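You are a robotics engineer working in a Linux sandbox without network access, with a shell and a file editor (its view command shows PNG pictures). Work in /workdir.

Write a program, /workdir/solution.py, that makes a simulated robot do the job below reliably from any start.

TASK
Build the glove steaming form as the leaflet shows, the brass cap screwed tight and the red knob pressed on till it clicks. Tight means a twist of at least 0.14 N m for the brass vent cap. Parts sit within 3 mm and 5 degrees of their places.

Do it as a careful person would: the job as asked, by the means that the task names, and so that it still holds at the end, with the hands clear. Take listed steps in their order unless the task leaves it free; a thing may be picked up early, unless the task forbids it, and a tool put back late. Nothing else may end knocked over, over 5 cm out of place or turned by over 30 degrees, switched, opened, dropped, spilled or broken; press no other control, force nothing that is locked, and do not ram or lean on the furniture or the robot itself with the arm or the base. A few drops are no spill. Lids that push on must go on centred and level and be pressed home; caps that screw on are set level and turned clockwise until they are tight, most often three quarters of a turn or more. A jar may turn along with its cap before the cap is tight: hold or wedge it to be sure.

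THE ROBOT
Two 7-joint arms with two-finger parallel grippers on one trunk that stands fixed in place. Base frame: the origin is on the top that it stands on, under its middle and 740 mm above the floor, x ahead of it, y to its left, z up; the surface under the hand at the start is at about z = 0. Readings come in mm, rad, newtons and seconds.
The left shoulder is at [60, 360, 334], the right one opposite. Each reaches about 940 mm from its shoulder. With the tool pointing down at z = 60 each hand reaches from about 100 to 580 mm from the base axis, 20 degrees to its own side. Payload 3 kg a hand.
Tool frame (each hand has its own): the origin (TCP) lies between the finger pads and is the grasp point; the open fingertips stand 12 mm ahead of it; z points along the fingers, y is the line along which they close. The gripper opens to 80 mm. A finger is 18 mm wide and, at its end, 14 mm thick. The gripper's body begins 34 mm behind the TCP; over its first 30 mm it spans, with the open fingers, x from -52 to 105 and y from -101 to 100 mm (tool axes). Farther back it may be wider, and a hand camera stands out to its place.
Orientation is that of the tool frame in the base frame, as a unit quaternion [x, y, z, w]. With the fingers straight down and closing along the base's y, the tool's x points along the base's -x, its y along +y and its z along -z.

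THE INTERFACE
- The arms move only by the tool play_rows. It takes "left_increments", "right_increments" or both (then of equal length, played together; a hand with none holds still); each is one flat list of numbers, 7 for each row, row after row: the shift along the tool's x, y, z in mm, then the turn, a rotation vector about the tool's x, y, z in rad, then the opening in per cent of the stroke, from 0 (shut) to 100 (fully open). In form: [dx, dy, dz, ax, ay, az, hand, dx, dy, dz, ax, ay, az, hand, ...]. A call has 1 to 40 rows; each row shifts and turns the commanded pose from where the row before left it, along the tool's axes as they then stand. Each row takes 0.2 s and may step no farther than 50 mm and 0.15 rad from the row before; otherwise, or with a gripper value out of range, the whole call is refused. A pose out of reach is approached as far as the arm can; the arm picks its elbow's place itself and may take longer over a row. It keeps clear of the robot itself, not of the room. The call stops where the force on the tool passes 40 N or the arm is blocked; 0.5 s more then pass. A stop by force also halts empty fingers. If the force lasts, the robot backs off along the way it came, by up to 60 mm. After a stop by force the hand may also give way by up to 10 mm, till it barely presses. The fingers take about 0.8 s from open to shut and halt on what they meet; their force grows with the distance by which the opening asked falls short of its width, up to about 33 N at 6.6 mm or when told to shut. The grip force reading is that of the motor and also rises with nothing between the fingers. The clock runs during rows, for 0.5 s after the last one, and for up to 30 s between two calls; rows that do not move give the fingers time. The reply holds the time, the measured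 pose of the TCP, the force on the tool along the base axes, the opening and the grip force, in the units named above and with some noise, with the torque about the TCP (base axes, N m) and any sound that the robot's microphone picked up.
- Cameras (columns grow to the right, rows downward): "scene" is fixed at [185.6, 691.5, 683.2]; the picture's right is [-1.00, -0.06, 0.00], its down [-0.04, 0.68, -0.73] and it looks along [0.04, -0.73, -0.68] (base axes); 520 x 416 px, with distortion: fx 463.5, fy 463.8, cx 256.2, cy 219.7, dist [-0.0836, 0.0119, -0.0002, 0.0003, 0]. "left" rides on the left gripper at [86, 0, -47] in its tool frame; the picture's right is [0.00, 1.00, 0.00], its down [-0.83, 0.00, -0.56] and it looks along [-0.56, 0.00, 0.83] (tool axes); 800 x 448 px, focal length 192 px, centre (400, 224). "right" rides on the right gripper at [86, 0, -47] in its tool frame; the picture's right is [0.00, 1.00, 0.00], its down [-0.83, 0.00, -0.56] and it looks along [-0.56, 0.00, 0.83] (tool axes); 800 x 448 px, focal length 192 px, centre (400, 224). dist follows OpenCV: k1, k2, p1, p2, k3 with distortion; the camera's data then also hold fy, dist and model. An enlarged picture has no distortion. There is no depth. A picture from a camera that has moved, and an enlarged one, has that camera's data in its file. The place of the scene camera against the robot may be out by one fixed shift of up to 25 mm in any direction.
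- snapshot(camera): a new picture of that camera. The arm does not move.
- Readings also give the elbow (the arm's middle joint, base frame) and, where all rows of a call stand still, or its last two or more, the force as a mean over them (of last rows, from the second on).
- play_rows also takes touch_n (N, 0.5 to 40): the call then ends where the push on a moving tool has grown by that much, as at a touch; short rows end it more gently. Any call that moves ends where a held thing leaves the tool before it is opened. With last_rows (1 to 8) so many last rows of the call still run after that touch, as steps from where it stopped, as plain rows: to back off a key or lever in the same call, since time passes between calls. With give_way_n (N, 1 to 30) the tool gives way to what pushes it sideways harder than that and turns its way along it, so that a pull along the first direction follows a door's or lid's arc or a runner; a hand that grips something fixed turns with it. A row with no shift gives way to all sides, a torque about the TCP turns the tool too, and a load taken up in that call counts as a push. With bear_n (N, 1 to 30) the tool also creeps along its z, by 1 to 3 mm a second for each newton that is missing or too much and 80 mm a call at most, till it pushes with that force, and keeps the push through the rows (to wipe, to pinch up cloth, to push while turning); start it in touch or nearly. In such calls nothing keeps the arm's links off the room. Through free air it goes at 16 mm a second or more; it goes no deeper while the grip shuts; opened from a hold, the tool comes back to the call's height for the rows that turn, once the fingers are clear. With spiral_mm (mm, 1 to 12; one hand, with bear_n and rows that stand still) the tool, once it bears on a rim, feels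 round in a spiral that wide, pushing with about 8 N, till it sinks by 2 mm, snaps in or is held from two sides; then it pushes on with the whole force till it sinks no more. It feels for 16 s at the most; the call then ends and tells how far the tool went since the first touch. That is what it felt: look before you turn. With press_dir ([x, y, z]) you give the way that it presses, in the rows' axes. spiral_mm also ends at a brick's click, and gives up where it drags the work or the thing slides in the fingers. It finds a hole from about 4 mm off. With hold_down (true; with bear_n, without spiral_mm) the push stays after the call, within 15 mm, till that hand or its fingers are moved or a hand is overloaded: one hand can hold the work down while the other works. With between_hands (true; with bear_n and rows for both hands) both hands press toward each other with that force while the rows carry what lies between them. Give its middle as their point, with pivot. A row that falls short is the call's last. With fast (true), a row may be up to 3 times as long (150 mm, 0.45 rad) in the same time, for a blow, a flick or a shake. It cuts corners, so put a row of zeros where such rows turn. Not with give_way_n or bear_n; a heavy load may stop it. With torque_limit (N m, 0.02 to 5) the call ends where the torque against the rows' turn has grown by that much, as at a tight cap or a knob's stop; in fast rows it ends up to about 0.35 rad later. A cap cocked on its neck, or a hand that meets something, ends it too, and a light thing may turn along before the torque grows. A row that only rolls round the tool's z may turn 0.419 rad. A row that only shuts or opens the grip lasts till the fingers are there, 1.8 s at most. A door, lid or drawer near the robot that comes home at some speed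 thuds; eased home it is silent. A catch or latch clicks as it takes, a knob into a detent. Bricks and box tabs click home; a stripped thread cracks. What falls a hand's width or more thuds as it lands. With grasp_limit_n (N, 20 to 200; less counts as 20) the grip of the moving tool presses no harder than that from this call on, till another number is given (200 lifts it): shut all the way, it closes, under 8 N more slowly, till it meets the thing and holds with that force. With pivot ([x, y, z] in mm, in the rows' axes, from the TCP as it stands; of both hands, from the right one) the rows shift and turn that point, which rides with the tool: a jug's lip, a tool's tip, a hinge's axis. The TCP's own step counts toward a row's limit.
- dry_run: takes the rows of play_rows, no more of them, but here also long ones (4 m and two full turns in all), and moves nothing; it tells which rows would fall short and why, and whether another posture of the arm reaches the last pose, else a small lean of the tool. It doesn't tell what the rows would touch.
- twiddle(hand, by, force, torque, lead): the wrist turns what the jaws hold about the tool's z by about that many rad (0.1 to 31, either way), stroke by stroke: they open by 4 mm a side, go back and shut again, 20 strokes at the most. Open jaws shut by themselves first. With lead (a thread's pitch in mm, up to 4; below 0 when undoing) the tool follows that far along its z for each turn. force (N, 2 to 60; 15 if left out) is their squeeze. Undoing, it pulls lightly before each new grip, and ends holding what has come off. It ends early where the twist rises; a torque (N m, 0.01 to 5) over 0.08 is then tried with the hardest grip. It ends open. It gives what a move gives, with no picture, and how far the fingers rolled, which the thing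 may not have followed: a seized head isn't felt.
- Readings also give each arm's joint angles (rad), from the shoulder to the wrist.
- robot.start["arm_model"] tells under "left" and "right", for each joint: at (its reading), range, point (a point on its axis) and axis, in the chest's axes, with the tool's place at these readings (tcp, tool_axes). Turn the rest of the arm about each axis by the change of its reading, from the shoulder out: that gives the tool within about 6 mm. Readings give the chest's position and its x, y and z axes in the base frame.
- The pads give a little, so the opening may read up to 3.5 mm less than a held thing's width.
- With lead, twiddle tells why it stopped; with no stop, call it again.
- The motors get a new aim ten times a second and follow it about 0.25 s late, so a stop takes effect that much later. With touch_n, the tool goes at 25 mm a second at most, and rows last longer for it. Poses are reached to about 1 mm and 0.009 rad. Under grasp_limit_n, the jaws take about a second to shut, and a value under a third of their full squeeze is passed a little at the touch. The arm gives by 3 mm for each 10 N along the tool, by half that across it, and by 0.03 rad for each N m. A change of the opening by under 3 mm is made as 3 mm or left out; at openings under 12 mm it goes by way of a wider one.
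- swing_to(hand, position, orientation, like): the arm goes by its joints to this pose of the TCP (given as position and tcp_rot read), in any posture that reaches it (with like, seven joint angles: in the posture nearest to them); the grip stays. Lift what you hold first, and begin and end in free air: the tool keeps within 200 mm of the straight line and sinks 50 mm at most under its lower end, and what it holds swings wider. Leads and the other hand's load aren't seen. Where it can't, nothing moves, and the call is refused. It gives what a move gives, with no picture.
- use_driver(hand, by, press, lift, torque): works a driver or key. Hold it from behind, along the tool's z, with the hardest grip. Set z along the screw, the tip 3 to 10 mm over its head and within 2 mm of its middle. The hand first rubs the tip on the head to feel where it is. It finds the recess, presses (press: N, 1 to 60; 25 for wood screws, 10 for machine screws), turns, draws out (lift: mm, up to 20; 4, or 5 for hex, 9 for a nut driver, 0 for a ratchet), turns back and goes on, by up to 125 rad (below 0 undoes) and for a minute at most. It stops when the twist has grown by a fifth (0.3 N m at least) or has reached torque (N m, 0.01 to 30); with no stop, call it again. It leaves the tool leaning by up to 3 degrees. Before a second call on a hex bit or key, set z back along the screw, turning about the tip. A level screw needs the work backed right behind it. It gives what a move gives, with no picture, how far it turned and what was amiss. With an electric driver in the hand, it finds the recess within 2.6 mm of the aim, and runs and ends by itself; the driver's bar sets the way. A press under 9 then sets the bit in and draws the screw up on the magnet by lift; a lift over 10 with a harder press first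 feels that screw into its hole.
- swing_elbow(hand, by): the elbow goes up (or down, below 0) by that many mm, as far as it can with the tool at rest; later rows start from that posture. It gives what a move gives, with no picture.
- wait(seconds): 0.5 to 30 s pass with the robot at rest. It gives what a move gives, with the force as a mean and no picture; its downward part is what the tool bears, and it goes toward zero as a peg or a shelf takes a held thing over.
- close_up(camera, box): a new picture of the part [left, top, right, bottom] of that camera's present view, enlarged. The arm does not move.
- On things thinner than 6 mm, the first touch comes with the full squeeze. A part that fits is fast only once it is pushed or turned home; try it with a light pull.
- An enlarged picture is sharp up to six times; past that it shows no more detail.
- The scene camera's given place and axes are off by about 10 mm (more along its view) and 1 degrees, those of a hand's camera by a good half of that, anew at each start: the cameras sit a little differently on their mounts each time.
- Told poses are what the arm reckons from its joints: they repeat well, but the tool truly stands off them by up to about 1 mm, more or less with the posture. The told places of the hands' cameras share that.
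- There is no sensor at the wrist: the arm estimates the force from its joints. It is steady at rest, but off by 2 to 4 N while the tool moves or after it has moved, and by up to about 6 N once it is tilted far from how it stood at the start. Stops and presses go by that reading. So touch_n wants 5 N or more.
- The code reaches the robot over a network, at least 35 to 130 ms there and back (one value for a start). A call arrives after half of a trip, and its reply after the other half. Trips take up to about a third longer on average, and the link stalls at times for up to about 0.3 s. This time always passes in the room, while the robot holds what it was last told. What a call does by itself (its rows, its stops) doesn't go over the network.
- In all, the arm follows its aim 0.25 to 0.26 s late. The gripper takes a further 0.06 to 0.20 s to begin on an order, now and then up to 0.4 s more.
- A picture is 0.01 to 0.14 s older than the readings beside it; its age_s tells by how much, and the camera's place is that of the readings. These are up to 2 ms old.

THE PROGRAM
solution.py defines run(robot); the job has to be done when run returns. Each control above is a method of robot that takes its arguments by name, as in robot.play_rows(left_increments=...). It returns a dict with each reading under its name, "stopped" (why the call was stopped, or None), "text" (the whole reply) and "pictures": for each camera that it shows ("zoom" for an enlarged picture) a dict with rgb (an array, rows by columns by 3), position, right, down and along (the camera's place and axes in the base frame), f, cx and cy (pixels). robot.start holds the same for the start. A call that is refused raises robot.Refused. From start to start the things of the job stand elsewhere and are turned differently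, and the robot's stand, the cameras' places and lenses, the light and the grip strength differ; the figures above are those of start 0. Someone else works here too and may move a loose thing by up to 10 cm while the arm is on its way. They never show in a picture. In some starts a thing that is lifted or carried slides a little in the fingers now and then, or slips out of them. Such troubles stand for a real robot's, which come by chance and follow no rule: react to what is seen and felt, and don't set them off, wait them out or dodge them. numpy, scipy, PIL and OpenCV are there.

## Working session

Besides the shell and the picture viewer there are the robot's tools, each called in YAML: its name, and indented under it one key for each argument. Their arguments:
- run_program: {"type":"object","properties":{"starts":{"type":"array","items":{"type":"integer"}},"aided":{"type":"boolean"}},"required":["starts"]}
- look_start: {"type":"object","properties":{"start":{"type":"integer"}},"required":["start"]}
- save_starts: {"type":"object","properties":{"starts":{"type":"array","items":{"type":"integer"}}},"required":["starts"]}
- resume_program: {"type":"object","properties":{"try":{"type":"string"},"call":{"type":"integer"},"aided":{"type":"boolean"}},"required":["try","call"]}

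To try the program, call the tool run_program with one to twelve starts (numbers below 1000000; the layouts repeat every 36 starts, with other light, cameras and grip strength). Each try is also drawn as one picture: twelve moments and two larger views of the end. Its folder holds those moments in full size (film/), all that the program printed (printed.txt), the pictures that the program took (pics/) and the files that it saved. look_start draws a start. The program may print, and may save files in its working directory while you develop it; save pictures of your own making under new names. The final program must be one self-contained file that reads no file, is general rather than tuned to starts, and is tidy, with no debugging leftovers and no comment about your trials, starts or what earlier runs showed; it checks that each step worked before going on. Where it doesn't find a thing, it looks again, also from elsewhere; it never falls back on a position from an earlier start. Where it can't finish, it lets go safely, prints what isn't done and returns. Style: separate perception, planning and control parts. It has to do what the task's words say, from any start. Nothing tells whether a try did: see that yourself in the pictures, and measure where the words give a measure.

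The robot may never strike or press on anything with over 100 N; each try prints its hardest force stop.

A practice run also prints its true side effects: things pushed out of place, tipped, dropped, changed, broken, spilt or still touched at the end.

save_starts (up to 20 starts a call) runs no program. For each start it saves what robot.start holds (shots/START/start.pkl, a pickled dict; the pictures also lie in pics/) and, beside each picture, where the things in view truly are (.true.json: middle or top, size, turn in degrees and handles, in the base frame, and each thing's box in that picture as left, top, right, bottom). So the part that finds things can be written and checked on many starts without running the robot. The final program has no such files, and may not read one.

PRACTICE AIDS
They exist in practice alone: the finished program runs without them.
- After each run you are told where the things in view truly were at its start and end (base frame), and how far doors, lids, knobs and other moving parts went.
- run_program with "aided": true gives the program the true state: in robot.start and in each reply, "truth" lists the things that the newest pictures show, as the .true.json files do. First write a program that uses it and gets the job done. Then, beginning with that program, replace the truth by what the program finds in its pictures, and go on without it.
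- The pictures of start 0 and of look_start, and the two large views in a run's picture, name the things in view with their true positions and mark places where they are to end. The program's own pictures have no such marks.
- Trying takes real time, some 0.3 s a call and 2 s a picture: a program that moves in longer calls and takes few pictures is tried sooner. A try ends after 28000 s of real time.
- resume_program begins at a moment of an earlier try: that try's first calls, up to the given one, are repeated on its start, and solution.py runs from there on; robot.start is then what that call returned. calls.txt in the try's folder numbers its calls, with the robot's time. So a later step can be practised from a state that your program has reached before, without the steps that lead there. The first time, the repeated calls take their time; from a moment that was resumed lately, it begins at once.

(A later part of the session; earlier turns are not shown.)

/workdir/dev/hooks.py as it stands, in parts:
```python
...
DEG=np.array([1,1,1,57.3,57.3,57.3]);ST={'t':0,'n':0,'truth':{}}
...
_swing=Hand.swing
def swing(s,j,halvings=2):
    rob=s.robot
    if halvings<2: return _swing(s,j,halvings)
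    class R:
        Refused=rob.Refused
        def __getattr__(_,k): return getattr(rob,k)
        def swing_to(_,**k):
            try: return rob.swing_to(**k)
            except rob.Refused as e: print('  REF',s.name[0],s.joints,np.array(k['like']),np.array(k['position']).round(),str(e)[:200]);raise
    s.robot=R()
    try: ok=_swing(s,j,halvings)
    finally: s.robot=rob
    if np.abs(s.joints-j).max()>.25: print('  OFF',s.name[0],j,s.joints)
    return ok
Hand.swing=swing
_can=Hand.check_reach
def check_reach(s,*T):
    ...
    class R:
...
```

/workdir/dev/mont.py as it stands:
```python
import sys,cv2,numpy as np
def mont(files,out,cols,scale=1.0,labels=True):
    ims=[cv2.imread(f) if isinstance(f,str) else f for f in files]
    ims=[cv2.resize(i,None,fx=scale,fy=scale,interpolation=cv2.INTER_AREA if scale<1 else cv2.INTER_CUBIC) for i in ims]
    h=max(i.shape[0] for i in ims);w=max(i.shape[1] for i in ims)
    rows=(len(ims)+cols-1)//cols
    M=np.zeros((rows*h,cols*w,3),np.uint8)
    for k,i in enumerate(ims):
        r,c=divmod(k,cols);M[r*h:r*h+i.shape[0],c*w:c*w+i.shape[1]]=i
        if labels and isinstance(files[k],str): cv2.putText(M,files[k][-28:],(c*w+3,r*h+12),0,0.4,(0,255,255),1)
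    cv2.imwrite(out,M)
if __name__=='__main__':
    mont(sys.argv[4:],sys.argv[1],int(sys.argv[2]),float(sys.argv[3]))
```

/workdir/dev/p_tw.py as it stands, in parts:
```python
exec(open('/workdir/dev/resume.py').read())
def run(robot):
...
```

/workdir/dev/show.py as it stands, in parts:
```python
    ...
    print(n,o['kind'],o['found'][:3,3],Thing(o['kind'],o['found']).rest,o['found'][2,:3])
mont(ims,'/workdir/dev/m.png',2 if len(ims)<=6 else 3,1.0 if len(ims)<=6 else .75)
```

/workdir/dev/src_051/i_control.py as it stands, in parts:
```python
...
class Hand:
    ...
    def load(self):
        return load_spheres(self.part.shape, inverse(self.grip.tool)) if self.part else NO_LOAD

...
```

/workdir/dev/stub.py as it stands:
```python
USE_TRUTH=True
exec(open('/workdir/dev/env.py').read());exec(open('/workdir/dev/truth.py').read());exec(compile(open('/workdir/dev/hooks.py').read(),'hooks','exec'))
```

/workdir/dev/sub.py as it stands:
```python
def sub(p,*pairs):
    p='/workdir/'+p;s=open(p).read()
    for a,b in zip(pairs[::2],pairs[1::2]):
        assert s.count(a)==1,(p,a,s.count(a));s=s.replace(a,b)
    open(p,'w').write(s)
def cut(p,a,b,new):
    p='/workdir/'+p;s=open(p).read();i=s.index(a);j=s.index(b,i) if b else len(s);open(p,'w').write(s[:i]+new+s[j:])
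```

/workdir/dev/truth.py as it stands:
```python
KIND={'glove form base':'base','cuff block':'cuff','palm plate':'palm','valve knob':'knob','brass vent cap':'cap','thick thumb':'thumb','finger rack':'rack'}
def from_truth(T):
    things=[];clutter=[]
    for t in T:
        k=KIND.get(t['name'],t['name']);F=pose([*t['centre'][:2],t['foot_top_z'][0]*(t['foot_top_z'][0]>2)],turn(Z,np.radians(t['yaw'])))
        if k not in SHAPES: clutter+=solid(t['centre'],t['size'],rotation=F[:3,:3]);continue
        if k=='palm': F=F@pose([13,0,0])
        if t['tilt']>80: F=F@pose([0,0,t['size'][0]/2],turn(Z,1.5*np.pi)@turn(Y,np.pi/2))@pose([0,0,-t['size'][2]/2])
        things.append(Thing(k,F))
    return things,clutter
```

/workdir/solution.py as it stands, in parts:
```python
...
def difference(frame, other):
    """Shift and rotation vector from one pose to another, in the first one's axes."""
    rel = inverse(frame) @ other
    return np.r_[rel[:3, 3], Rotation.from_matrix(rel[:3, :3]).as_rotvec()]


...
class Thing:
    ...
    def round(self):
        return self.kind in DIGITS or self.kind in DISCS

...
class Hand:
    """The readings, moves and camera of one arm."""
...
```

```bash
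cd /workdir; cp solution.py dev/solution_051.py; ls runs/051_start179 runs/051_start179/film; ls runs/051_start179/pics | wc -l; cat runs/051_start179/printed.txt | cut -c1-150; grep -n -i "stop" runs/051_start179/calls.txt | head; awk '{print $4}' runs/051_start179/calls.txt | sort | uniq -c
```

```text
runs/051_start179:
calls.txt
film
film.png
pics
printed.txt
solution.py

runs/051_start179/film:
00_0s.png
01_23s.png
02_71s.png
03_94s.png
04_134s.png
05_176s.png
06_260s.png
07_324s.png
08_404s.png
09_539s.png
10_749s.png
11_849s.png
276
Trying again: the right arm was stopped: stopped (right hand): the force on the tool passed its limit at 44 N (the readings are from after the stop); 
Trying again: the right arm was stopped: stopped (right hand): the force on the tool passed its limit at 52 N (the readings are from after the stop); 
Trying again: the right arm was stopped: stopped (right hand): the force on the tool passed its limit at 47 N (the readings are from after the stop); 
Trying again: no short finger was found.
The form is built.
    135 close_up
     21 dry_run
    263 play_rows
     95 swing_to
     14 twiddle
      1 wait
```

View /workdir/runs/051_start179/film.png

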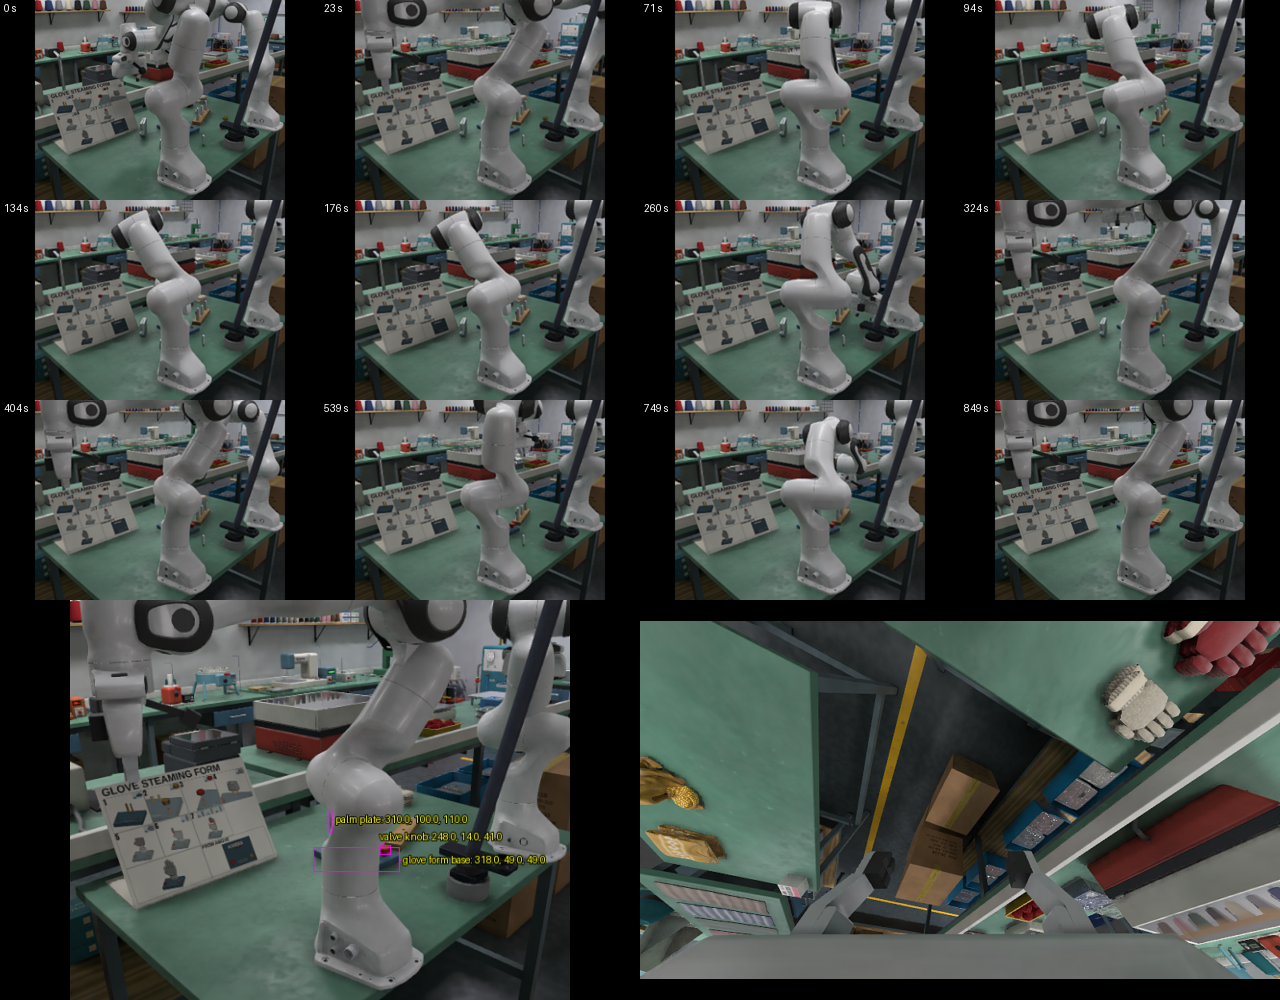

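```bash
cd /workdir; python - <<'E'
import sys;sys.path.insert(0,'dev')
from sub import sub,cut
sub('dev/hooks.py','''    s.robot=R()
    try: ok=_swing(s,j,halvings)
    finally: s.robot=rob
''','''    s.robot=R();q0=s.joints
    try: ok=_swing(s,j,halvings)
    except Trouble: print('  HIT',s.name[0],'from',q0.round(3).tolist(),'to',j.round(3).tolist(),'at',s.joints.round(3).tolist(),'w',s.width,s.part and s.part.kind);raise
    finally: s.robot=rob
''','''_can=Hand.check_reach''','''_shun=Hand.shun
def shun(s,T): print('    SHUN',sys._getframe(1).f_code.co_name,s.name[0],s.joints,'tool',s.tool[:3,3],'to',T[:3,3],(difference(s.tool,T)*DEG).round(1));_shun(s,T)
Hand.shun=shun
_can=Hand.check_reach''')
E
cp dev/stub.py solution.py
```

```text
(no output)
```

run_program:
  starts: [179,192,193,194,195,196]
  aided: true

```text
start 179: the program ran to its end; ended at 653 s after 437 calls; force stops 0; side effects: none; picture: runs/052_start179/film.png
truly, at the start (base frame, mm): glove form base middle [318.0, 49.0, 49.0], turned -4.0 degrees; cuff block middle [222.0, 240.0, 23.0], turned -146.0 degrees; palm plate middle [402.0, 228.0, 41.0], turned -50.0 degrees; medium finger middle [357.0, -262.0, 46.0], turned -69.0 degrees; long finger middle [292.0, -93.0, 53.0], turned -69.0 degrees; medium finger middle [324.0, -178.0, 46.0], turned -69.0 degrees; short finger middle [106.0, 103.0, 31.0], turned -177.0 degrees; thick thumb middle [393.0, -219.0, 11.0], turned 41.0 degrees; brass vent cap middle [208.0, -259.0, 8.0], turned -121.0 degrees; leaflet middle [590.0, 396.0, 133.0], turned -92.0 degrees; banded glove pair middle [590.0, -279.0, 30.0], turned -86.0 degrees; banded glove pair middle [591.0, -281.0, 10.0], turned -84.0 degrees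; banded glove pair middle [582.0, -436.0, 30.0], turned -91.0 degrees; banded glove pair middle [577.0, -429.0, 10.0], turned -97.0 degrees; finger rack middle [324.0, -178.0, 11.0], turned -69.0 degrees
truly, at the end (base frame, mm): glove form base middle [318.0, 49.0, 49.0], turned -4.0 degrees; cuff block middle [321.0, 99.0, 47.0], turned -4.0 degrees; palm plate middle [310.0, 100.0, 110.0], turned -4.0 degrees; medium finger middle [292.0, 101.0, 175.0], turned -51.0 degrees; long finger middle [312.0, 100.0, 182.0], turned -19.0 degrees; medium finger middle [332.0, 98.0, 175.0], turned 118.0 degrees; short finger middle [352.0, 97.0, 166.0], turned 135.0 degrees; thick thumb middle [269.0, 103.0, 128.0], turned -38.0 degrees; valve knob middle [248.0, 14.0, 41.0], turned 10.0 degrees; brass vent cap middle [383.0, 5.0, 38.0], turned 145.0 degrees
The form is built.

start 192: the program ran to its end; ended at 630 s after 439 calls; force stops 0; side effects: none; picture: runs/052_start192/film.png
truly, at the start (base frame, mm): glove form base middle [218.0, 88.0, 49.0], turned 128.0 degrees; cuff block middle [420.0, -44.0, 23.0], turned -160.0 degrees; palm plate middle [417.0, 274.0, 41.0], turned 112.0 degrees; medium finger middle [417.0, -322.0, 46.0], turned -97.0 degrees; long finger middle [439.0, -144.0, 53.0], turned -97.0 degrees; medium finger middle [428.0, -233.0, 46.0], turned -97.0 degrees; thick thumb middle [405.0, -422.0, 11.0], turned 135.0 degrees; valve knob middle [339.0, -343.0, 9.0], turned -95.0 degrees; brass vent cap middle [270.0, -210.0, 8.0], turned 28.0 degrees; leaflet middle [579.0, 358.0, 133.0], turned -96.0 degrees; banded glove pair middle [590.0, -329.0, 30.0], turned -86.0 degrees; banded glove pair middle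 [591.0, -331.0, 10.0], turned -84.0 degrees; finger rack middle [428.0, -233.0, 11.0], turned -97.0 degrees; banded glove pair middle [582.0, -486.0, 30.0], turned -91.0 degrees; banded glove pair middle [577.0, -479.0, 10.0], turned -97.0 degrees
truly, at the end (base frame, mm): glove form base middle [218.0, 88.0, 49.0], turned 128.0 degrees; cuff block middle [179.0, 58.0, 47.0], turned 127.0 degrees; palm plate middle [186.0, 48.0, 110.0], turned 128.0 degrees; medium finger middle [197.0, 34.0, 175.0], turned 158.0 degrees; long finger middle [185.0, 50.0, 182.0], turned -132.0 degrees; medium finger middle [172.0, 65.0, 175.0], turned -55.0 degrees; short finger middle [160.0, 82.0, 166.0], turned 8.0 degrees; thick thumb middle [211.0, 15.0, 128.0], turned -142.0 degrees; valve knob middle [291.0, 59.0, 41.0], turned -102.0 degrees; brass vent cap middle [208.0, 166.0, 38.0], turned -160.0 degrees
the right hand was stopped: stopped in row 5 (right hand): t / The form is built.

start 193: the program ran to its end; ended at 978 s after 637 calls; force stops 0; side effects: none; picture: runs/052_start193/film.png
truly, at the start (base frame, mm): glove form base middle [353.0, -10.0, 49.0], turned 97.0 degrees; cuff block middle [217.0, 95.0, 23.0], turned 180.0 degrees; palm plate middle [314.0, 224.0, 41.0], turned 127.0 degrees; medium finger middle [291.0, -392.0, 46.0], turned -83.0 degrees; long finger middle [270.0, -214.0, 53.0], turned -83.0 degrees; medium finger middle [280.0, -303.0, 46.0], turned -83.0 degrees; short finger middle [191.0, -64.0, 31.0], turned -126.0 degrees; thick thumb middle [155.0, -215.0, 11.0], turned -62.0 degrees; valve knob middle [357.0, -247.0, 9.0], turned 122.0 degrees; brass vent cap middle [152.0, -277.0, 8.0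], turned -175.0 degrees; banded glove pair middle [590.0, -329.0, 30.0], turned -86.0 degrees; leaflet middle [600.0, 307.0, 133.0], turned -89.0 degrees; banded glove pair middle [582.0, -485.0, 30.0], turned -91.0 degrees; banded glove pair middle [591.0, -330.0, 10.0], turned -84.0 degrees; banded glove pair middle [577.0, -478.0, 10.0], turned -97.0 degrees; finger rack middle [280.0, -303.0, 11.0], turned -83.0 degrees
truly, at the end (base frame, mm): glove form base middle [353.0, -10.0, 49.0], turned 97.0 degrees; cuff block middle [304.0, -17.0, 47.0], turned 97.0 degrees; palm plate middle [305.0, -29.0, 110.0], turned 97.0 degrees; medium finger middle [307.0, -46.0, 175.0], turned -163.0 degrees; long finger middle [305.0, -27.0, 182.0], turned 169.0 degrees; medium finger middle [303.0, -7.0, 175.0], turned -123.0 degrees; short finger middle [301.0, 13.0, 166.0], turned -48.0 degrees; thick thumb middle [310.0, -70.0, 128.0], turned -175.0 degrees; valve knob middle [401.0, -73.0, 41.0], turned 173.0 degrees; brass vent cap middle [385.0, 62.0, 38.0], turned 175.0 degrees
the left arm does not get to where it is wanted. / the left arm does not get to where it is wanted. / the left arm does not get to where it is wanted. / The form is built.

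start 194: the program ran to its end; ended at 677 s after 444 calls; force stops 0; side effects: none; picture: runs/052_start194/film.png
truly, at the start (base frame, mm): glove form base middle [348.0, -56.0, 49.0], turned -170.0 degrees; cuff block middle [201.0, 211.0, 23.0], turned 59.0 degrees; palm plate middle [361.0, 264.0, 41.0], turned 84.0 degrees; medium finger middle [316.0, -406.0, 46.0], turned -93.0 degrees; long finger middle [325.0, -227.0, 53.0], turned -93.0 degrees; medium finger middle [321.0, -316.0, 46.0], turned -93.0 degrees; short finger middle [535.0, -200.0, 31.0], turned 50.0 degrees; thick thumb middle [207.0, -383.0, 11.0], turned -30.0 degrees; valve knob middle [418.0, -367.0, 9.0], turned 152.0 degrees; leaflet middle [563.0, 275.0, 133.0], turned -81.0 degrees; banded glove pair middle [582.0, -535.0, 30.0], turned -91.0 degrees; banded glove pair middle [590.0, -379.0, 30.0], turned -86.0 degrees; banded glove pair middle [577.0, -528.0, 10.0], turned -97.0 degrees; banded glove pair middle [591.0, -380.0, 10.0], turned -84.0 degrees; finger rack middle [321.0, -316.0, 11.0], turned -93.0 degrees
truly, at the end (base frame, mm): glove form base middle [348.0, -56.0, 49.0], turned -170.0 degrees; cuff block middle [357.0, -105.0, 47.0], turned -170.0 degrees; palm plate middle [369.0, -103.0, 110.0], turned -170.0 degrees; medium finger middle [386.0, -99.0, 175.0], turned 132.0 degrees; long finger middle [367.0, -104.0, 182.0], turned -65.0 degrees; medium finger middle [347.0, -106.0, 175.0], turned -111.0 degrees; short finger middle [327.0, -110.0, 166.0], turned 46.0 degrees; thick thumb middle [410.0, -96.0, 128.0], turned -53.0 degrees; valve knob middle [408.0, -4.0, 41.0], turned -62.0 degrees; brass vent cap middle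 [274.0, -29.0, 38.0], turned 126.0 degrees
The form is built.

start 195: the program ran to its end; ended at 986 s after 584 calls; force stops 0; side effects: none; picture: runs/052_start195/film.png
truly, at the start (base frame, mm): glove form base middle [261.0, -157.0, 49.0], turned 16.0 degrees; cuff block middle [161.0, 10.0, 23.0], turned -89.0 degrees; palm plate middle [346.0, 110.0, 41.0], turned -99.0 degrees; medium finger middle [338.0, -476.0, 46.0], turned -62.0 degrees; long finger middle [254.0, -317.0, 53.0], turned -62.0 degrees; medium finger middle [296.0, -396.0, 46.0], turned -62.0 degrees; short finger middle [248.0, -615.0, 31.0], turned -39.0 degrees; thick thumb middle [453.0, -262.0, 11.0], turned -87.0 degrees; valve knob middle [152.0, -582.0, 9.0], turned 28.0 degrees; brass vent cap middle [176.0, -365.0, 8.0], turned 137.0 degrees; leaflet middle [577.0, 158.0, 133.0], turned -91.0 degrees
truly, at the end (base frame, mm): glove form base middle [261.0, -157.0, 49.0], turned 16.0 degrees; cuff block middle [247.0, -109.0, 47.0], turned 16.0 degrees; palm plate middle [236.0, -112.0, 110.0], turned 16.0 degrees; medium finger middle [257.0, -106.0, 175.0], turned -60.0 degrees; long finger middle [238.0, -111.0, 182.0], turned -89.0 degrees; medium finger middle [218.0, -117.0, 175.0], turned 50.0 degrees; short finger middle [276.0, -100.0, 166.0], turned 67.0 degrees; thick thumb middle [196.0, -124.0, 128.0], turned 15.0 degrees; valve knob middle [207.0, -214.0, 41.0], turned 118.0 degrees; brass vent cap middle [338.0, -176.0, 38.0], turned 51.0 degrees
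the left arm does not get to where it is wanted. / the right arm does not get to where it is wanted. / The form is built.

start 196: the program ran to its end; ended at 733 s after 489 calls; force stops 0; side effects: none; picture: runs/052_start196/film.png
truly, at the start (base frame, mm): glove form base middle [306.0, 33.0, 49.0], turned 87.0 degrees; cuff block middle [103.0, 223.0, 23.0], turned -159.0 degrees; palm plate middle [278.0, 214.0, 41.0], turned 41.0 degrees; medium finger middle [318.0, -368.0, 46.0], turned -93.0 degrees; long finger middle [326.0, -188.0, 53.0], turned -93.0 degrees; medium finger middle [322.0, -278.0, 46.0], turned -93.0 degrees; short finger middle [78.0, -239.0, 31.0], turned 79.0 degrees; thick thumb middle [510.0, -43.0, 11.0], turned 24.0 degrees; valve knob middle [220.0, -359.0, 9.0], turned -104.0 degrees; brass vent cap middle [159.0, -65.0, 8.0], turned -37.0 degrees; finger rack middle [322.0, -278.0, 11.0], turned -93.0 degrees; banded glove pair middle [590.0, -329.0, 30.0], turned -86.0 degrees; banded glove pair middle [591.0, -331.0, 10.0], turned -84.0 degrees; banded glove pair middle [582.0, -486.0, 30.0], turned -91.0 degrees; leaflet middle [589.0, 340.0, 133.0], turned -84.0 degrees; banded glove pair middle [577.0, -479.0, 10.0], turned -97.0 degrees
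truly, at the end (base frame, mm): glove form base middle [306.0, 33.0, 49.0], turned 87.0 degrees; cuff block middle [256.0, 35.0, 47.0], turned 87.0 degrees; palm plate middle [255.0, 22.0, 110.0], turned 88.0 degrees; medium finger middle [255.0, 4.0, 175.0], turned 117.0 degrees; long finger middle [256.0, 25.0, 182.0], turned -63.0 degrees; medium finger middle [256.0, 44.0, 175.0], turned 12.0 degrees; short finger middle [256.0, 65.0, 166.0], turned 62.0 degrees; thick thumb middle [253.0, -19.0, 128.0], turned -72.0 degrees; valve knob middle [343.0, -37.0, 41.0], turned -108.0 degrees; brass vent cap middle [349.0, 99.0, 38.0], turned -54.0 degrees
the left arm does not get to where it is wanted. / the left arm does not get to where it is wanted. / The form is built.
```

```bash
cd /workdir; python - <<'E'
import re
for r in ('051_start179','051_start192','051_start194','051_start195'):
    L=[l.split() for l in open(f'runs/{r}/calls.txt') if l[0].isdigit()]
    s='';last=-50
    for n,t,_,c in [l[:4] for l in L]:
        if int(n)%20==0: s+=f' [{n}@{float(t):.0f}]'
        s+={'close_up':'c','dry_run':'d','play_rows':'p','swing_to':'S','twiddle':'T','wait':'w'}[c]
    print(r,s)
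E
ls runs/051_start179/pics | head -5; cat runs/051_start179/pics/$(ls runs/051_start179/pics | grep json | tail -1) | cut -c1-400; grep -h -B3 -A3 "SHUN" runs/052_start19[356]/log.txt | grep -v "#" | cut -c1-220
```

```text
051_start179 ppccSSSccccSccccSSS [20@23]ccccSccccpSSSScdpppp [40@62]ppppcSScccSccdpppppc [60@79]pppppppccpScdpppTpTp [80@124]TpTpTpTpTpTpTpTpTpTp [100@230]TpTpppwpppccpSScpScd [120@264]ppppppppcSSccdpppppc [140@285]ppppppppScdpppppppSS [160@316]SSSSScpScdppppppppcS [180@347]SSccdpppppcppppppppc [200@374]cpScpcdpppppppcSccdp [220@394]ppppcppppppppccpSScp [240@437]SSppSScpSSppSSpScccc [260@508]SccccSSSccccSccccpSS [280@547]SScpScdppppppppppppc [300@579]SScpppppcpppppppScdp [320@603]pppppppcSSScccccdppp [340@623]pcppppppppccSSccccSc [360@642]cccSSccccSccccpSSSSS [380@687]ScpScdppppppppcSSccc [400@706]Sccdpppppcppppppppcc [420@726]pSSSSScdppppppppcSSc [440@753]cdpppppcppppppppccpS [460@774]ScdppppppppcSSccdppp [480@793]ppcppppppppccpSScdpp [500@816]ppppppcSSccdpppppcpp [520@834]ppppppccSS
051_start192 ppccSSccccSccccSSSc [20@21]cccSccccpSSScdpppppp [40@59]ppSSccccSccccSSScccc [60@76]SccccpScdppppppppcSS [80@115]ccdpppppcppppppppccp [100@132]SSSSSScdppppSSccccSc [120@157]cccSSccccSccccpSSSSS [140@192]cdppppppppcSccdppppp [160@209]cppppppppcccpSScdppp [180@235]TpTpTpTpTpTpTpTpTpTp [200@340]TpTpTpTpppwpppccpSSS [220@399]SSScdpppppppcSSccdpp [240@424]pppcppppppppScdppppp [260@448]ppSSSSScdppppppppcSS [280@472]cccdpppppcppppppppcc [300@495]pSSSSSScdppppppcSccd [320@524]pppppcppppppppccpSSc [340@551]SSSccccSccccSSSccccS [360@570]ccccpSSScdppppSScccc [380@621]SccccSSccccSccccpSSS [400@671]ScdppppppppppppcSScp [420@694]ppppcpppppppSSSSSSSc [440@720]dppppppppcSccdpppppc [460@742]ppppppppccpSScdppppp [480@766]pppcSSccdpppppcppppp [500@785]pppccpScdppppppppcSS [520@808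]ccdpppppcppppppppccp [540@832]ScdppppppppcSccdpppp [560@850]cppppppppccpScdppppp [580@873]ppcSSccdpppcpppppppp [600@894]ccSS
051_start194 ppccSSccccSccccSSSc [20@20]cccSccccpSSSScdppppp [40@57]pppcSSccdpppppcppppp [60@78]ppcccpSScdpppTpTpTpT [80@134]pTpTpTpTpTpTpTpTpTpT [100@246]pppwppTpppwppTpppwpp [120@305]TpppwppTpppwppTpppwp [140@352]pTpppwppTpppwppTpppw [160@410]ppTpppwppTpppwppTppp [180@469]wppppccpScdpppTpppwp [200@501]pTpppwppTpppwppTpppw [220@559]pppccpSScdppppppppcS [240@584]SccdpppppcppppppppSc [260@601]dpppppppSSSSSSScdppp [280@637]pppppcSSScccdpppppcp [300@656]pppppppccpScdppppppp [320@684]pcSccdpppppcpppppppp [340@706]ccpSSScdpppppppppppp [360@761]cSSSSScpppppcppppppp [380@786]SScdppppppppcSSccdpp [400@808]pcppppppppccpSSSSSSS [420@838]cdppppppppcSccdppppp [440@857]cppppppppccpSSScdppp [460@880]pppppcSSccdpppppcppp [480@899]pppppccpSScdpppppppp [500@921]cSSccdpppppcpppppppp [520@944]ccpSScdppppppppcSScc [540@964]dpppppcppppppppccSS
051_start195 ppccSSccccSccccSSSc [20@22]cccSccccpScdpppppppp [40@72]ppSSccccSccccSSScccc [60@90]SccccpScdppppppcSScp [80@143]ppppcpppppSSSpcdpSSS [100@234]SSSSpcdpSScdpppppppp [120@285]cSSScpppppcpppppppSS [140@343]SSSScdppppppppppppcS [160@367]SScpppppcpppppppSScd [180@386]ppppppppcSccdpppppcp [200@404]pppppppccpScdpppTpTp [220@452]TpTpTpTpTpTpTpTpTpTp [240@558]TpTpppwpppccpSSSScdp [260@601]pppppppcSSccdpppppcp [280@620]pppppppSScdpppppppSS [300@653]cdppppppppcSScccdppp [320@672]ppcppppppppccpSSSSSc [340@705]dppppppcSSSccdppppcp [360@726]pppppppccpScdppppppp [380@772]pcSSScpppppcpppppSSc [400@797]dppppppppcSSSccdpppc [420@817]pppppppccpSSScdppppp [440@843]pppcSSccdpppppcppppp [460@864]pppccpSScdppppppppcS [480@886]Sccdpppppcppppppppcc [500@904]pSSScSSccccSccccSScc [520@926]ccSccccpSSSScdpppppp [540@968]ppcSSSSccdpppppcpppp [560@991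]ppppccpSSScdpppppppp [580@1012]cSSccdpppppcpppppppp [600@1036]pccSS
000_left.json
000_left.png
000_right.json
000_right.png
000_scene.json
{"position": [285.1, 102.0, 349.1], "right": [0.083, 0.9965, -0.0038], "down": [0.9808, -0.0824, -0.1769], "along": [-0.1767, 0.011, -0.9842], "f": 676.4, "cx": 410.6, "cy": -49.3, "age_s": 0.037}
  REF l [ 0.32  0.39  0.81  2.18 -0.3   0.52 -1.15] [ 0.67  0.74  0.72  2.11  0.07  0.2  -1.23] [ 137. -260.   78.] it found no way there; nothing moved
  REF l [ 0.49  0.57  0.78  2.15 -0.15  0.36 -1.17] [ 0.67  0.74  0.72  2.11  0.07  0.2  -1.23] [ 137. -260.   78.] it found no way there; nothing moved
    SHUN settle l [ 0.23  1.27  1.13  2.   -1.24  0.55 -0.38] tool [ 137.3 -259.5   73. ] to [ 137.49 -260.36   18.08] [27.1  0.8 47.7 -0.1  0.1 -0. ]
Trying again: the left arm does not get to where it is wanted.
t=74..74 cpu 43.1 plan == medium finger  left tilt -52 cost 5.2 final False
--
  REF l [ 0.54  0.3   0.47  2.16 -0.02  0.56 -0.45] [ 0.89  0.7   0.47  2.11 -0.03 -0.04 -0.59] [ 174. -281.   78.] it found no way there; nothing moved
  REF l [ 0.71  0.5   0.48  2.13 -0.04  0.27 -0.52] [ 0.89  0.7   0.47  2.11 -0.03 -0.04 -0.59] [ 174. -281.   78.] it found no way there; nothing moved
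    SHUN check_reach l [ 0.87  0.68  0.47  2.11 -0.1  -0.03 -0.53] tool [ 182.2 -278.2   82.3] to [ 173.75 -280.92   18.08] [27.6 -7.6 58.2  0.5 -0.5  0.8]
    noreach [ 173.75 -280.92   18.08] [ 0.22  0.84 -0.5 ] [ 0.87  0.68  0.47  2.11 -0.1  -0.03 -0.53] left hand would fall short: row 1 (row 1: the arm would meet the robot's body; short by 10.0 mm and 0.017 rad; another
Trying again: the left arm does not get to where it is wanted.
t=159..159 cpu 50.3 plan == long finger  right tilt -52 cost 5.0 final False
--
  REF l [0.4  0.76 0.74 1.76 0.19 0.72 1.36] [0.47 1.06 0.89 1.78 0.22 0.77 1.19] [ 154. -276.   76.] it found no way there; nothing moved
  REF l [0.45 0.9  0.8  1.77 0.23 0.75 1.26] [0.47 1.06 0.89 1.78 0.22 0.77 1.19] [ 154. -276.   76.] it found no way there; nothing moved
    SHUN check_reach l [0.48 1.03 0.86 1.78 0.27 0.77 1.16] tool [ 160.2 -275.8   77.6] to [ 154.3  -276.7    15.74] [-45.3   1.2  42.5  -0.7   0.7  -0.1]
    noreach [ 154.3  -276.7    15.74] [-0.58 -0.16  0.8 ] [0.48 1.03 0.86 1.78 0.27 0.77 1.16] left hand would fall short: row 1 (row 1: the arm would meet the robot's body; short by 5.0 mm and 0.017 rad; another posture
Trying again: the left arm does not get to where it is wanted.
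t=265..282 cpu 13.8 survey 
--
  REF l [0.59 1.06 0.78 1.4  0.11 0.79 1.2 ] [0.67 1.2  0.82 1.41 0.33 0.72 1.31] [ 189. -383.   80.] it found no way there; nothing moved
  REF l [0.64 1.12 0.79 1.4  0.23 0.76 1.25] [0.67 1.2  0.82 1.41 0.33 0.72 1.31] [ 189. -383.   80.] it found no way there; nothing moved
    SHUN check_reach l [0.66 1.18 0.81 1.41 0.3  0.72 1.3 ] tool [ 201.5 -381.4   84.8] to [ 188.9  -382.74   19.7 ] [-45.2   7.1  48.   -0.6   1.6  -1.9]
    noreach [ 188.9  -382.74   19.7 ] [-0.5  -0.29  0.82] [0.66 1.18 0.81 1.41 0.3  0.72 1.3 ] left hand would fall short: row 1 (row 1: the arm would meet the robot's body; short by 14.0 mm and 0.052 rad; another postur
Trying again: the left arm does not get to where it is wanted.
t=164..164 cpu 37.3 plan == cap  right tilt 55* cost 11.8 final True
--
  REF r [ 0.28  0.01 -0.25  2.88 -0.24  1.09 -0.08] [ 0.68  0.09 -0.48  2.95 -0.28  1.06 -0.09] [ 189. -383.   80.] it found no way there; nothing moved
  OFF r [ 0.68  0.09 -0.48  2.95 -0.28  1.06 -0.09] [ 0.34  0.06 -0.19  2.93 -0.29  1.07 -0.07]
    SHUN check_reach r [ 0.34  0.06 -0.19  2.93 -0.29  1.07 -0.07] tool [ 199.5 -382.6   82.9] to [ 188.28 -382.58   19.65] [-44.7   5.1  45.9   2.3   1.8  -1.7]
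    noreach [ 188.28 -382.58   19.65] [-0.5  -0.29  0.82] [ 0.34  0.06 -0.19  2.93 -0.29  1.07 -0.07] right hand would fall short: row 1 (row 1: the arm would meet the robot's body; short by 12.0 mm and 0.052 rad; anothe
Trying again: the right arm does not get to where it is wanted.
t=210..210 cpu 232.9 plan == medium finger  right tilt -52 cost 5.0 final False
--
  REF l [ 0.36  0.65  1.    2.13  0.68  0.43 -1.88] [ 0.44  0.72  1.01  2.18  0.78  0.24 -1.94] [ 117. -252.  140.] it found no way there; nothing moved
  REF l [ 0.39  0.72  1.03  2.18  0.73  0.27 -1.91] [ 0.51  0.78  1.03  2.23  0.89  0.06 -1.99] [  79. -238.  108.] it found no way there; nothing moved
    SHUN check_reach l [ 0.39  0.72  1.03  2.18  0.73  0.27 -1.91] tool [ 125.2 -252.3  146.9] to [  80.53 -238.03   48.23] [ 57.9 -40.4  83.4  -2.4   3.4  -2.4]
    noreach [  80.53 -238.03   48.23] [ 0.5   0.5  -0.71] [ 0.39  0.72  1.03  2.18  0.73  0.27 -1.91] left hand would fall short: row 1, 2, 3, 4, 5, 6, 7 (row 1: the arm would meet the robot's body; short by 15.0 mm and 
Trying again: the left arm does not get to where it is wanted.
t=533..533 cpu 0.7 plan == short finger  left tilt 60 cost 4.1 final True
--
  REF l [ 0.52  0.56  0.69  2.11  1.95  0.68 -0.43] [0.77 0.62 0.7  2.15 2.19 0.44 0.17] [  80. -237.   99.] it found no way there; nothing moved
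  REF l [ 0.65  0.58  0.69  2.13  2.07  0.56 -0.13] [0.77 0.62 0.7  2.15 2.19 0.44 0.17] [  80. -237.   99.] it found no way there; nothing moved
    SHUN check_reach l [0.69 0.63 0.74 2.14 2.15 0.45 0.05] tool [  99.4 -244.3  107.6] to [  79.85 -237.53   38.59] [-56.4  27.3  35.5  -1.2  -1.9  -6.2]
    noreach [  79.85 -237.53   38.59] [-0.25 -0.43  0.87] [0.69 0.63 0.74 2.14 2.15 0.45 0.05] left hand would fall short: row 1, 2, 4, 5 (row 1: the arm would meet the robot's body; short by 11.0 mm and 0.052 rad; no cl
Trying again: the left arm does not get to where it is wanted.
t=544..544 cpu 0.5 plan == short finger  right tilt 60 cost 5.0 final True
```

```bash
cd /workdir; ls runs/051_start179/pics | grep png | tr '\n' ' ' | cut -c1-2500; sed -n 233,260p runs/051_start179/calls.txt | tr '\n' ';'
```

```text
000_left.png 000_right.png 000_scene.png 003_zoom.png 004_zoom.png 009_zoom.png 010_zoom.png 011_zoom.png 013_zoom.png 015_zoom.png 016_zoom.png 017_zoom.png 018_zoom.png 024_zoom.png 025_zoom.png 026_zoom.png 027_zoom.png 029_zoom.png 030_zoom.png 031_zoom.png 032_zoom.png 041_zoom.png 053_zoom.png 056_zoom.png 057_zoom.png 058_zoom.png 061_zoom.png 062_zoom.png 070_zoom.png 079_zoom.png 080_zoom.png 084_zoom.png 137_zoom.png 138_zoom.png 143_zoom.png 146_zoom.png 156_zoom.png 160_zoom.png 161_zoom.png 168_zoom.png 179_zoom.png 197_zoom.png 200_zoom.png 211_zoom.png 215_zoom.png 216_zoom.png 223_zoom.png 233_zoom.png 234_zoom.png 237_zoom.png 239_zoom.png 249_zoom.png 251_zoom.png 252_zoom.png 259_zoom.png 269_zoom.png 270_zoom.png 274_zoom.png 283_zoom.png 295_zoom.png 296_zoom.png 297_zoom.png 298_zoom.png 300_zoom.png 301_zoom.png 302_zoom.png 303_zoom.png 307_zoom.png 308_zoom.png 309_zoom.png 310_zoom.png 312_zoom.png 313_zoom.png 314_zoom.png 315_zoom.png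 322_zoom.png 325_zoom.png 340_zoom.png 343_zoom.png 349_zoom.png 359_zoom.png 369_zoom.png 373_zoom.png 374_zoom.png 375_zoom.png 376_zoom.png 377_zoom.png 383_zoom.png 393_zoom.png 394_zoom.png 397_zoom.png 398_zoom.png 399_zoom.png 400_zoom.png 402_zoom.png 403_zoom.png 404_zoom.png 405_zoom.png 408_zoom.png 409_zoom.png 410_zoom.png 411_zoom.png 413_zoom.png 414_zoom.png 415_zoom.png 416_zoom.png 425_zoom.png 428_zoom.png 438_zoom.png 441_zoom.png 442_zoom.png 443_zoom.png 445_zoom.png 446_zoom.png 454_zoom.png 463_zoom.png 464_zoom.png 471_zoom.png 482_zoom.png 485_zoom.png 486_zoom.png 493_zoom.png 502_zoom.png 503_zoom.png 507_zoom.png 517_zoom.png 521_zoom.png 522_zoom.png 529_zoom.png 538_zoom.png 539_zoom.png 543_zoom.png 553_zoom.png 556_zoom.png 557_zoom.png 565_zoom.png 574_zoom.png 575_zoom.png 
233 407.8 s close_up;234 408.0 s close_up;235 419.3 s play_rows;236 421.8 s swing_to;237 424.2 s swing_to;238 424.3 s close_up;239 436.0 s play_rows;240 437.2 s swing_to;241 438.6 s swing_to;242 439.8 s play_rows;243 451.4 s play_rows;244 452.7 s swing_to;245 454.3 s swing_to;246 454.4 s close_up;247 466.6 s play_rows;248 467.7 s swing_to;249 468.9 s swing_to;250 470.1 s play_rows;251 499.6 s play_rows;252 500.9 s swing_to;253 502.5 s swing_to;254 503.7 s play_rows;255 505.8 s swing_to;256 505.9 s close_up;257 506.0 s close_up;258 506.1 s close_up;259 506.2 s close_up;260 508.1 s swing_to;
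```

```bash
cd /workdir; cat > dev/pics.py <<'E'
# python dev/pics.py RUN CALL... -> dev/m.png : the close_ups of these calls
import sys,glob,json,cv2;sys.path.insert(0,'/workdir/dev')
from mont import mont
r=sys.argv[1];C=[int(l.split()[0]) for l in open(f'/workdir/runs/{r}/calls.txt') if 'close_up' in l];P=sorted(glob.glob(f'/workdir/runs/{r}/pics/*zoom.png'),key=lambda f:int(f.split('/')[-1].split('_')[0]));ims=[]
for n in map(int,sys.argv[2:]):
    f=P[C.index(n)];im=cv2.imread(f);j=json.load(open(f[:-3]+'json'));print(n,j['position'],j['along'],j['right']);cv2.putText(im,str(n),(4,24),0,.9,(0,255,255),2);ims.append(im)
mont(ims,'/workdir/dev/m.png',2 if len(ims)<=6 else 3,.8 if len(ims)<=6 else .6)
E
python dev/pics.py 051_start179 238 246 256 257 258 259; grep -n "thumb" runs/052_start179/log.txt | cut -c1-150
```

```text
238 [386.1, -183.8, 162.0] [0.0494, -0.0502, -0.9976] [0.7528, 0.6583, 0.0042]
246 [375.1, -193.0, 161.7] [0.0471, -0.0547, -0.9974] [0.7902, 0.6128, 0.0038]
256 [218.8, -170.0, 470.5] [0.3054, -0.0008, -0.9522] [-0.0039, 1.0, -0.0021]
257 [218.9, -169.6, 469.9] [0.3073, 0.0001, -0.9516] [-0.0028, 1.0, -0.0008]
258 [219.0, -169.5, 469.5] [0.3065, -0.0003, -0.9519] [-0.0026, 1.0, -0.0012]
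259 [219.0, -169.4, 469.5] [0.3063, -0.0003, -0.952] [-0.0025, 1.0, -0.0011]
54:t=393..393 cpu 8.8 plan == thumb lying right tilt -60* cost 6.9 final False
62:t=440..440 cpu 0.4 plan == thumb lying right tilt 60 cost 3.0 final True
72:t=485..486 cpu 0.2 see_seated thumb -0.9
```

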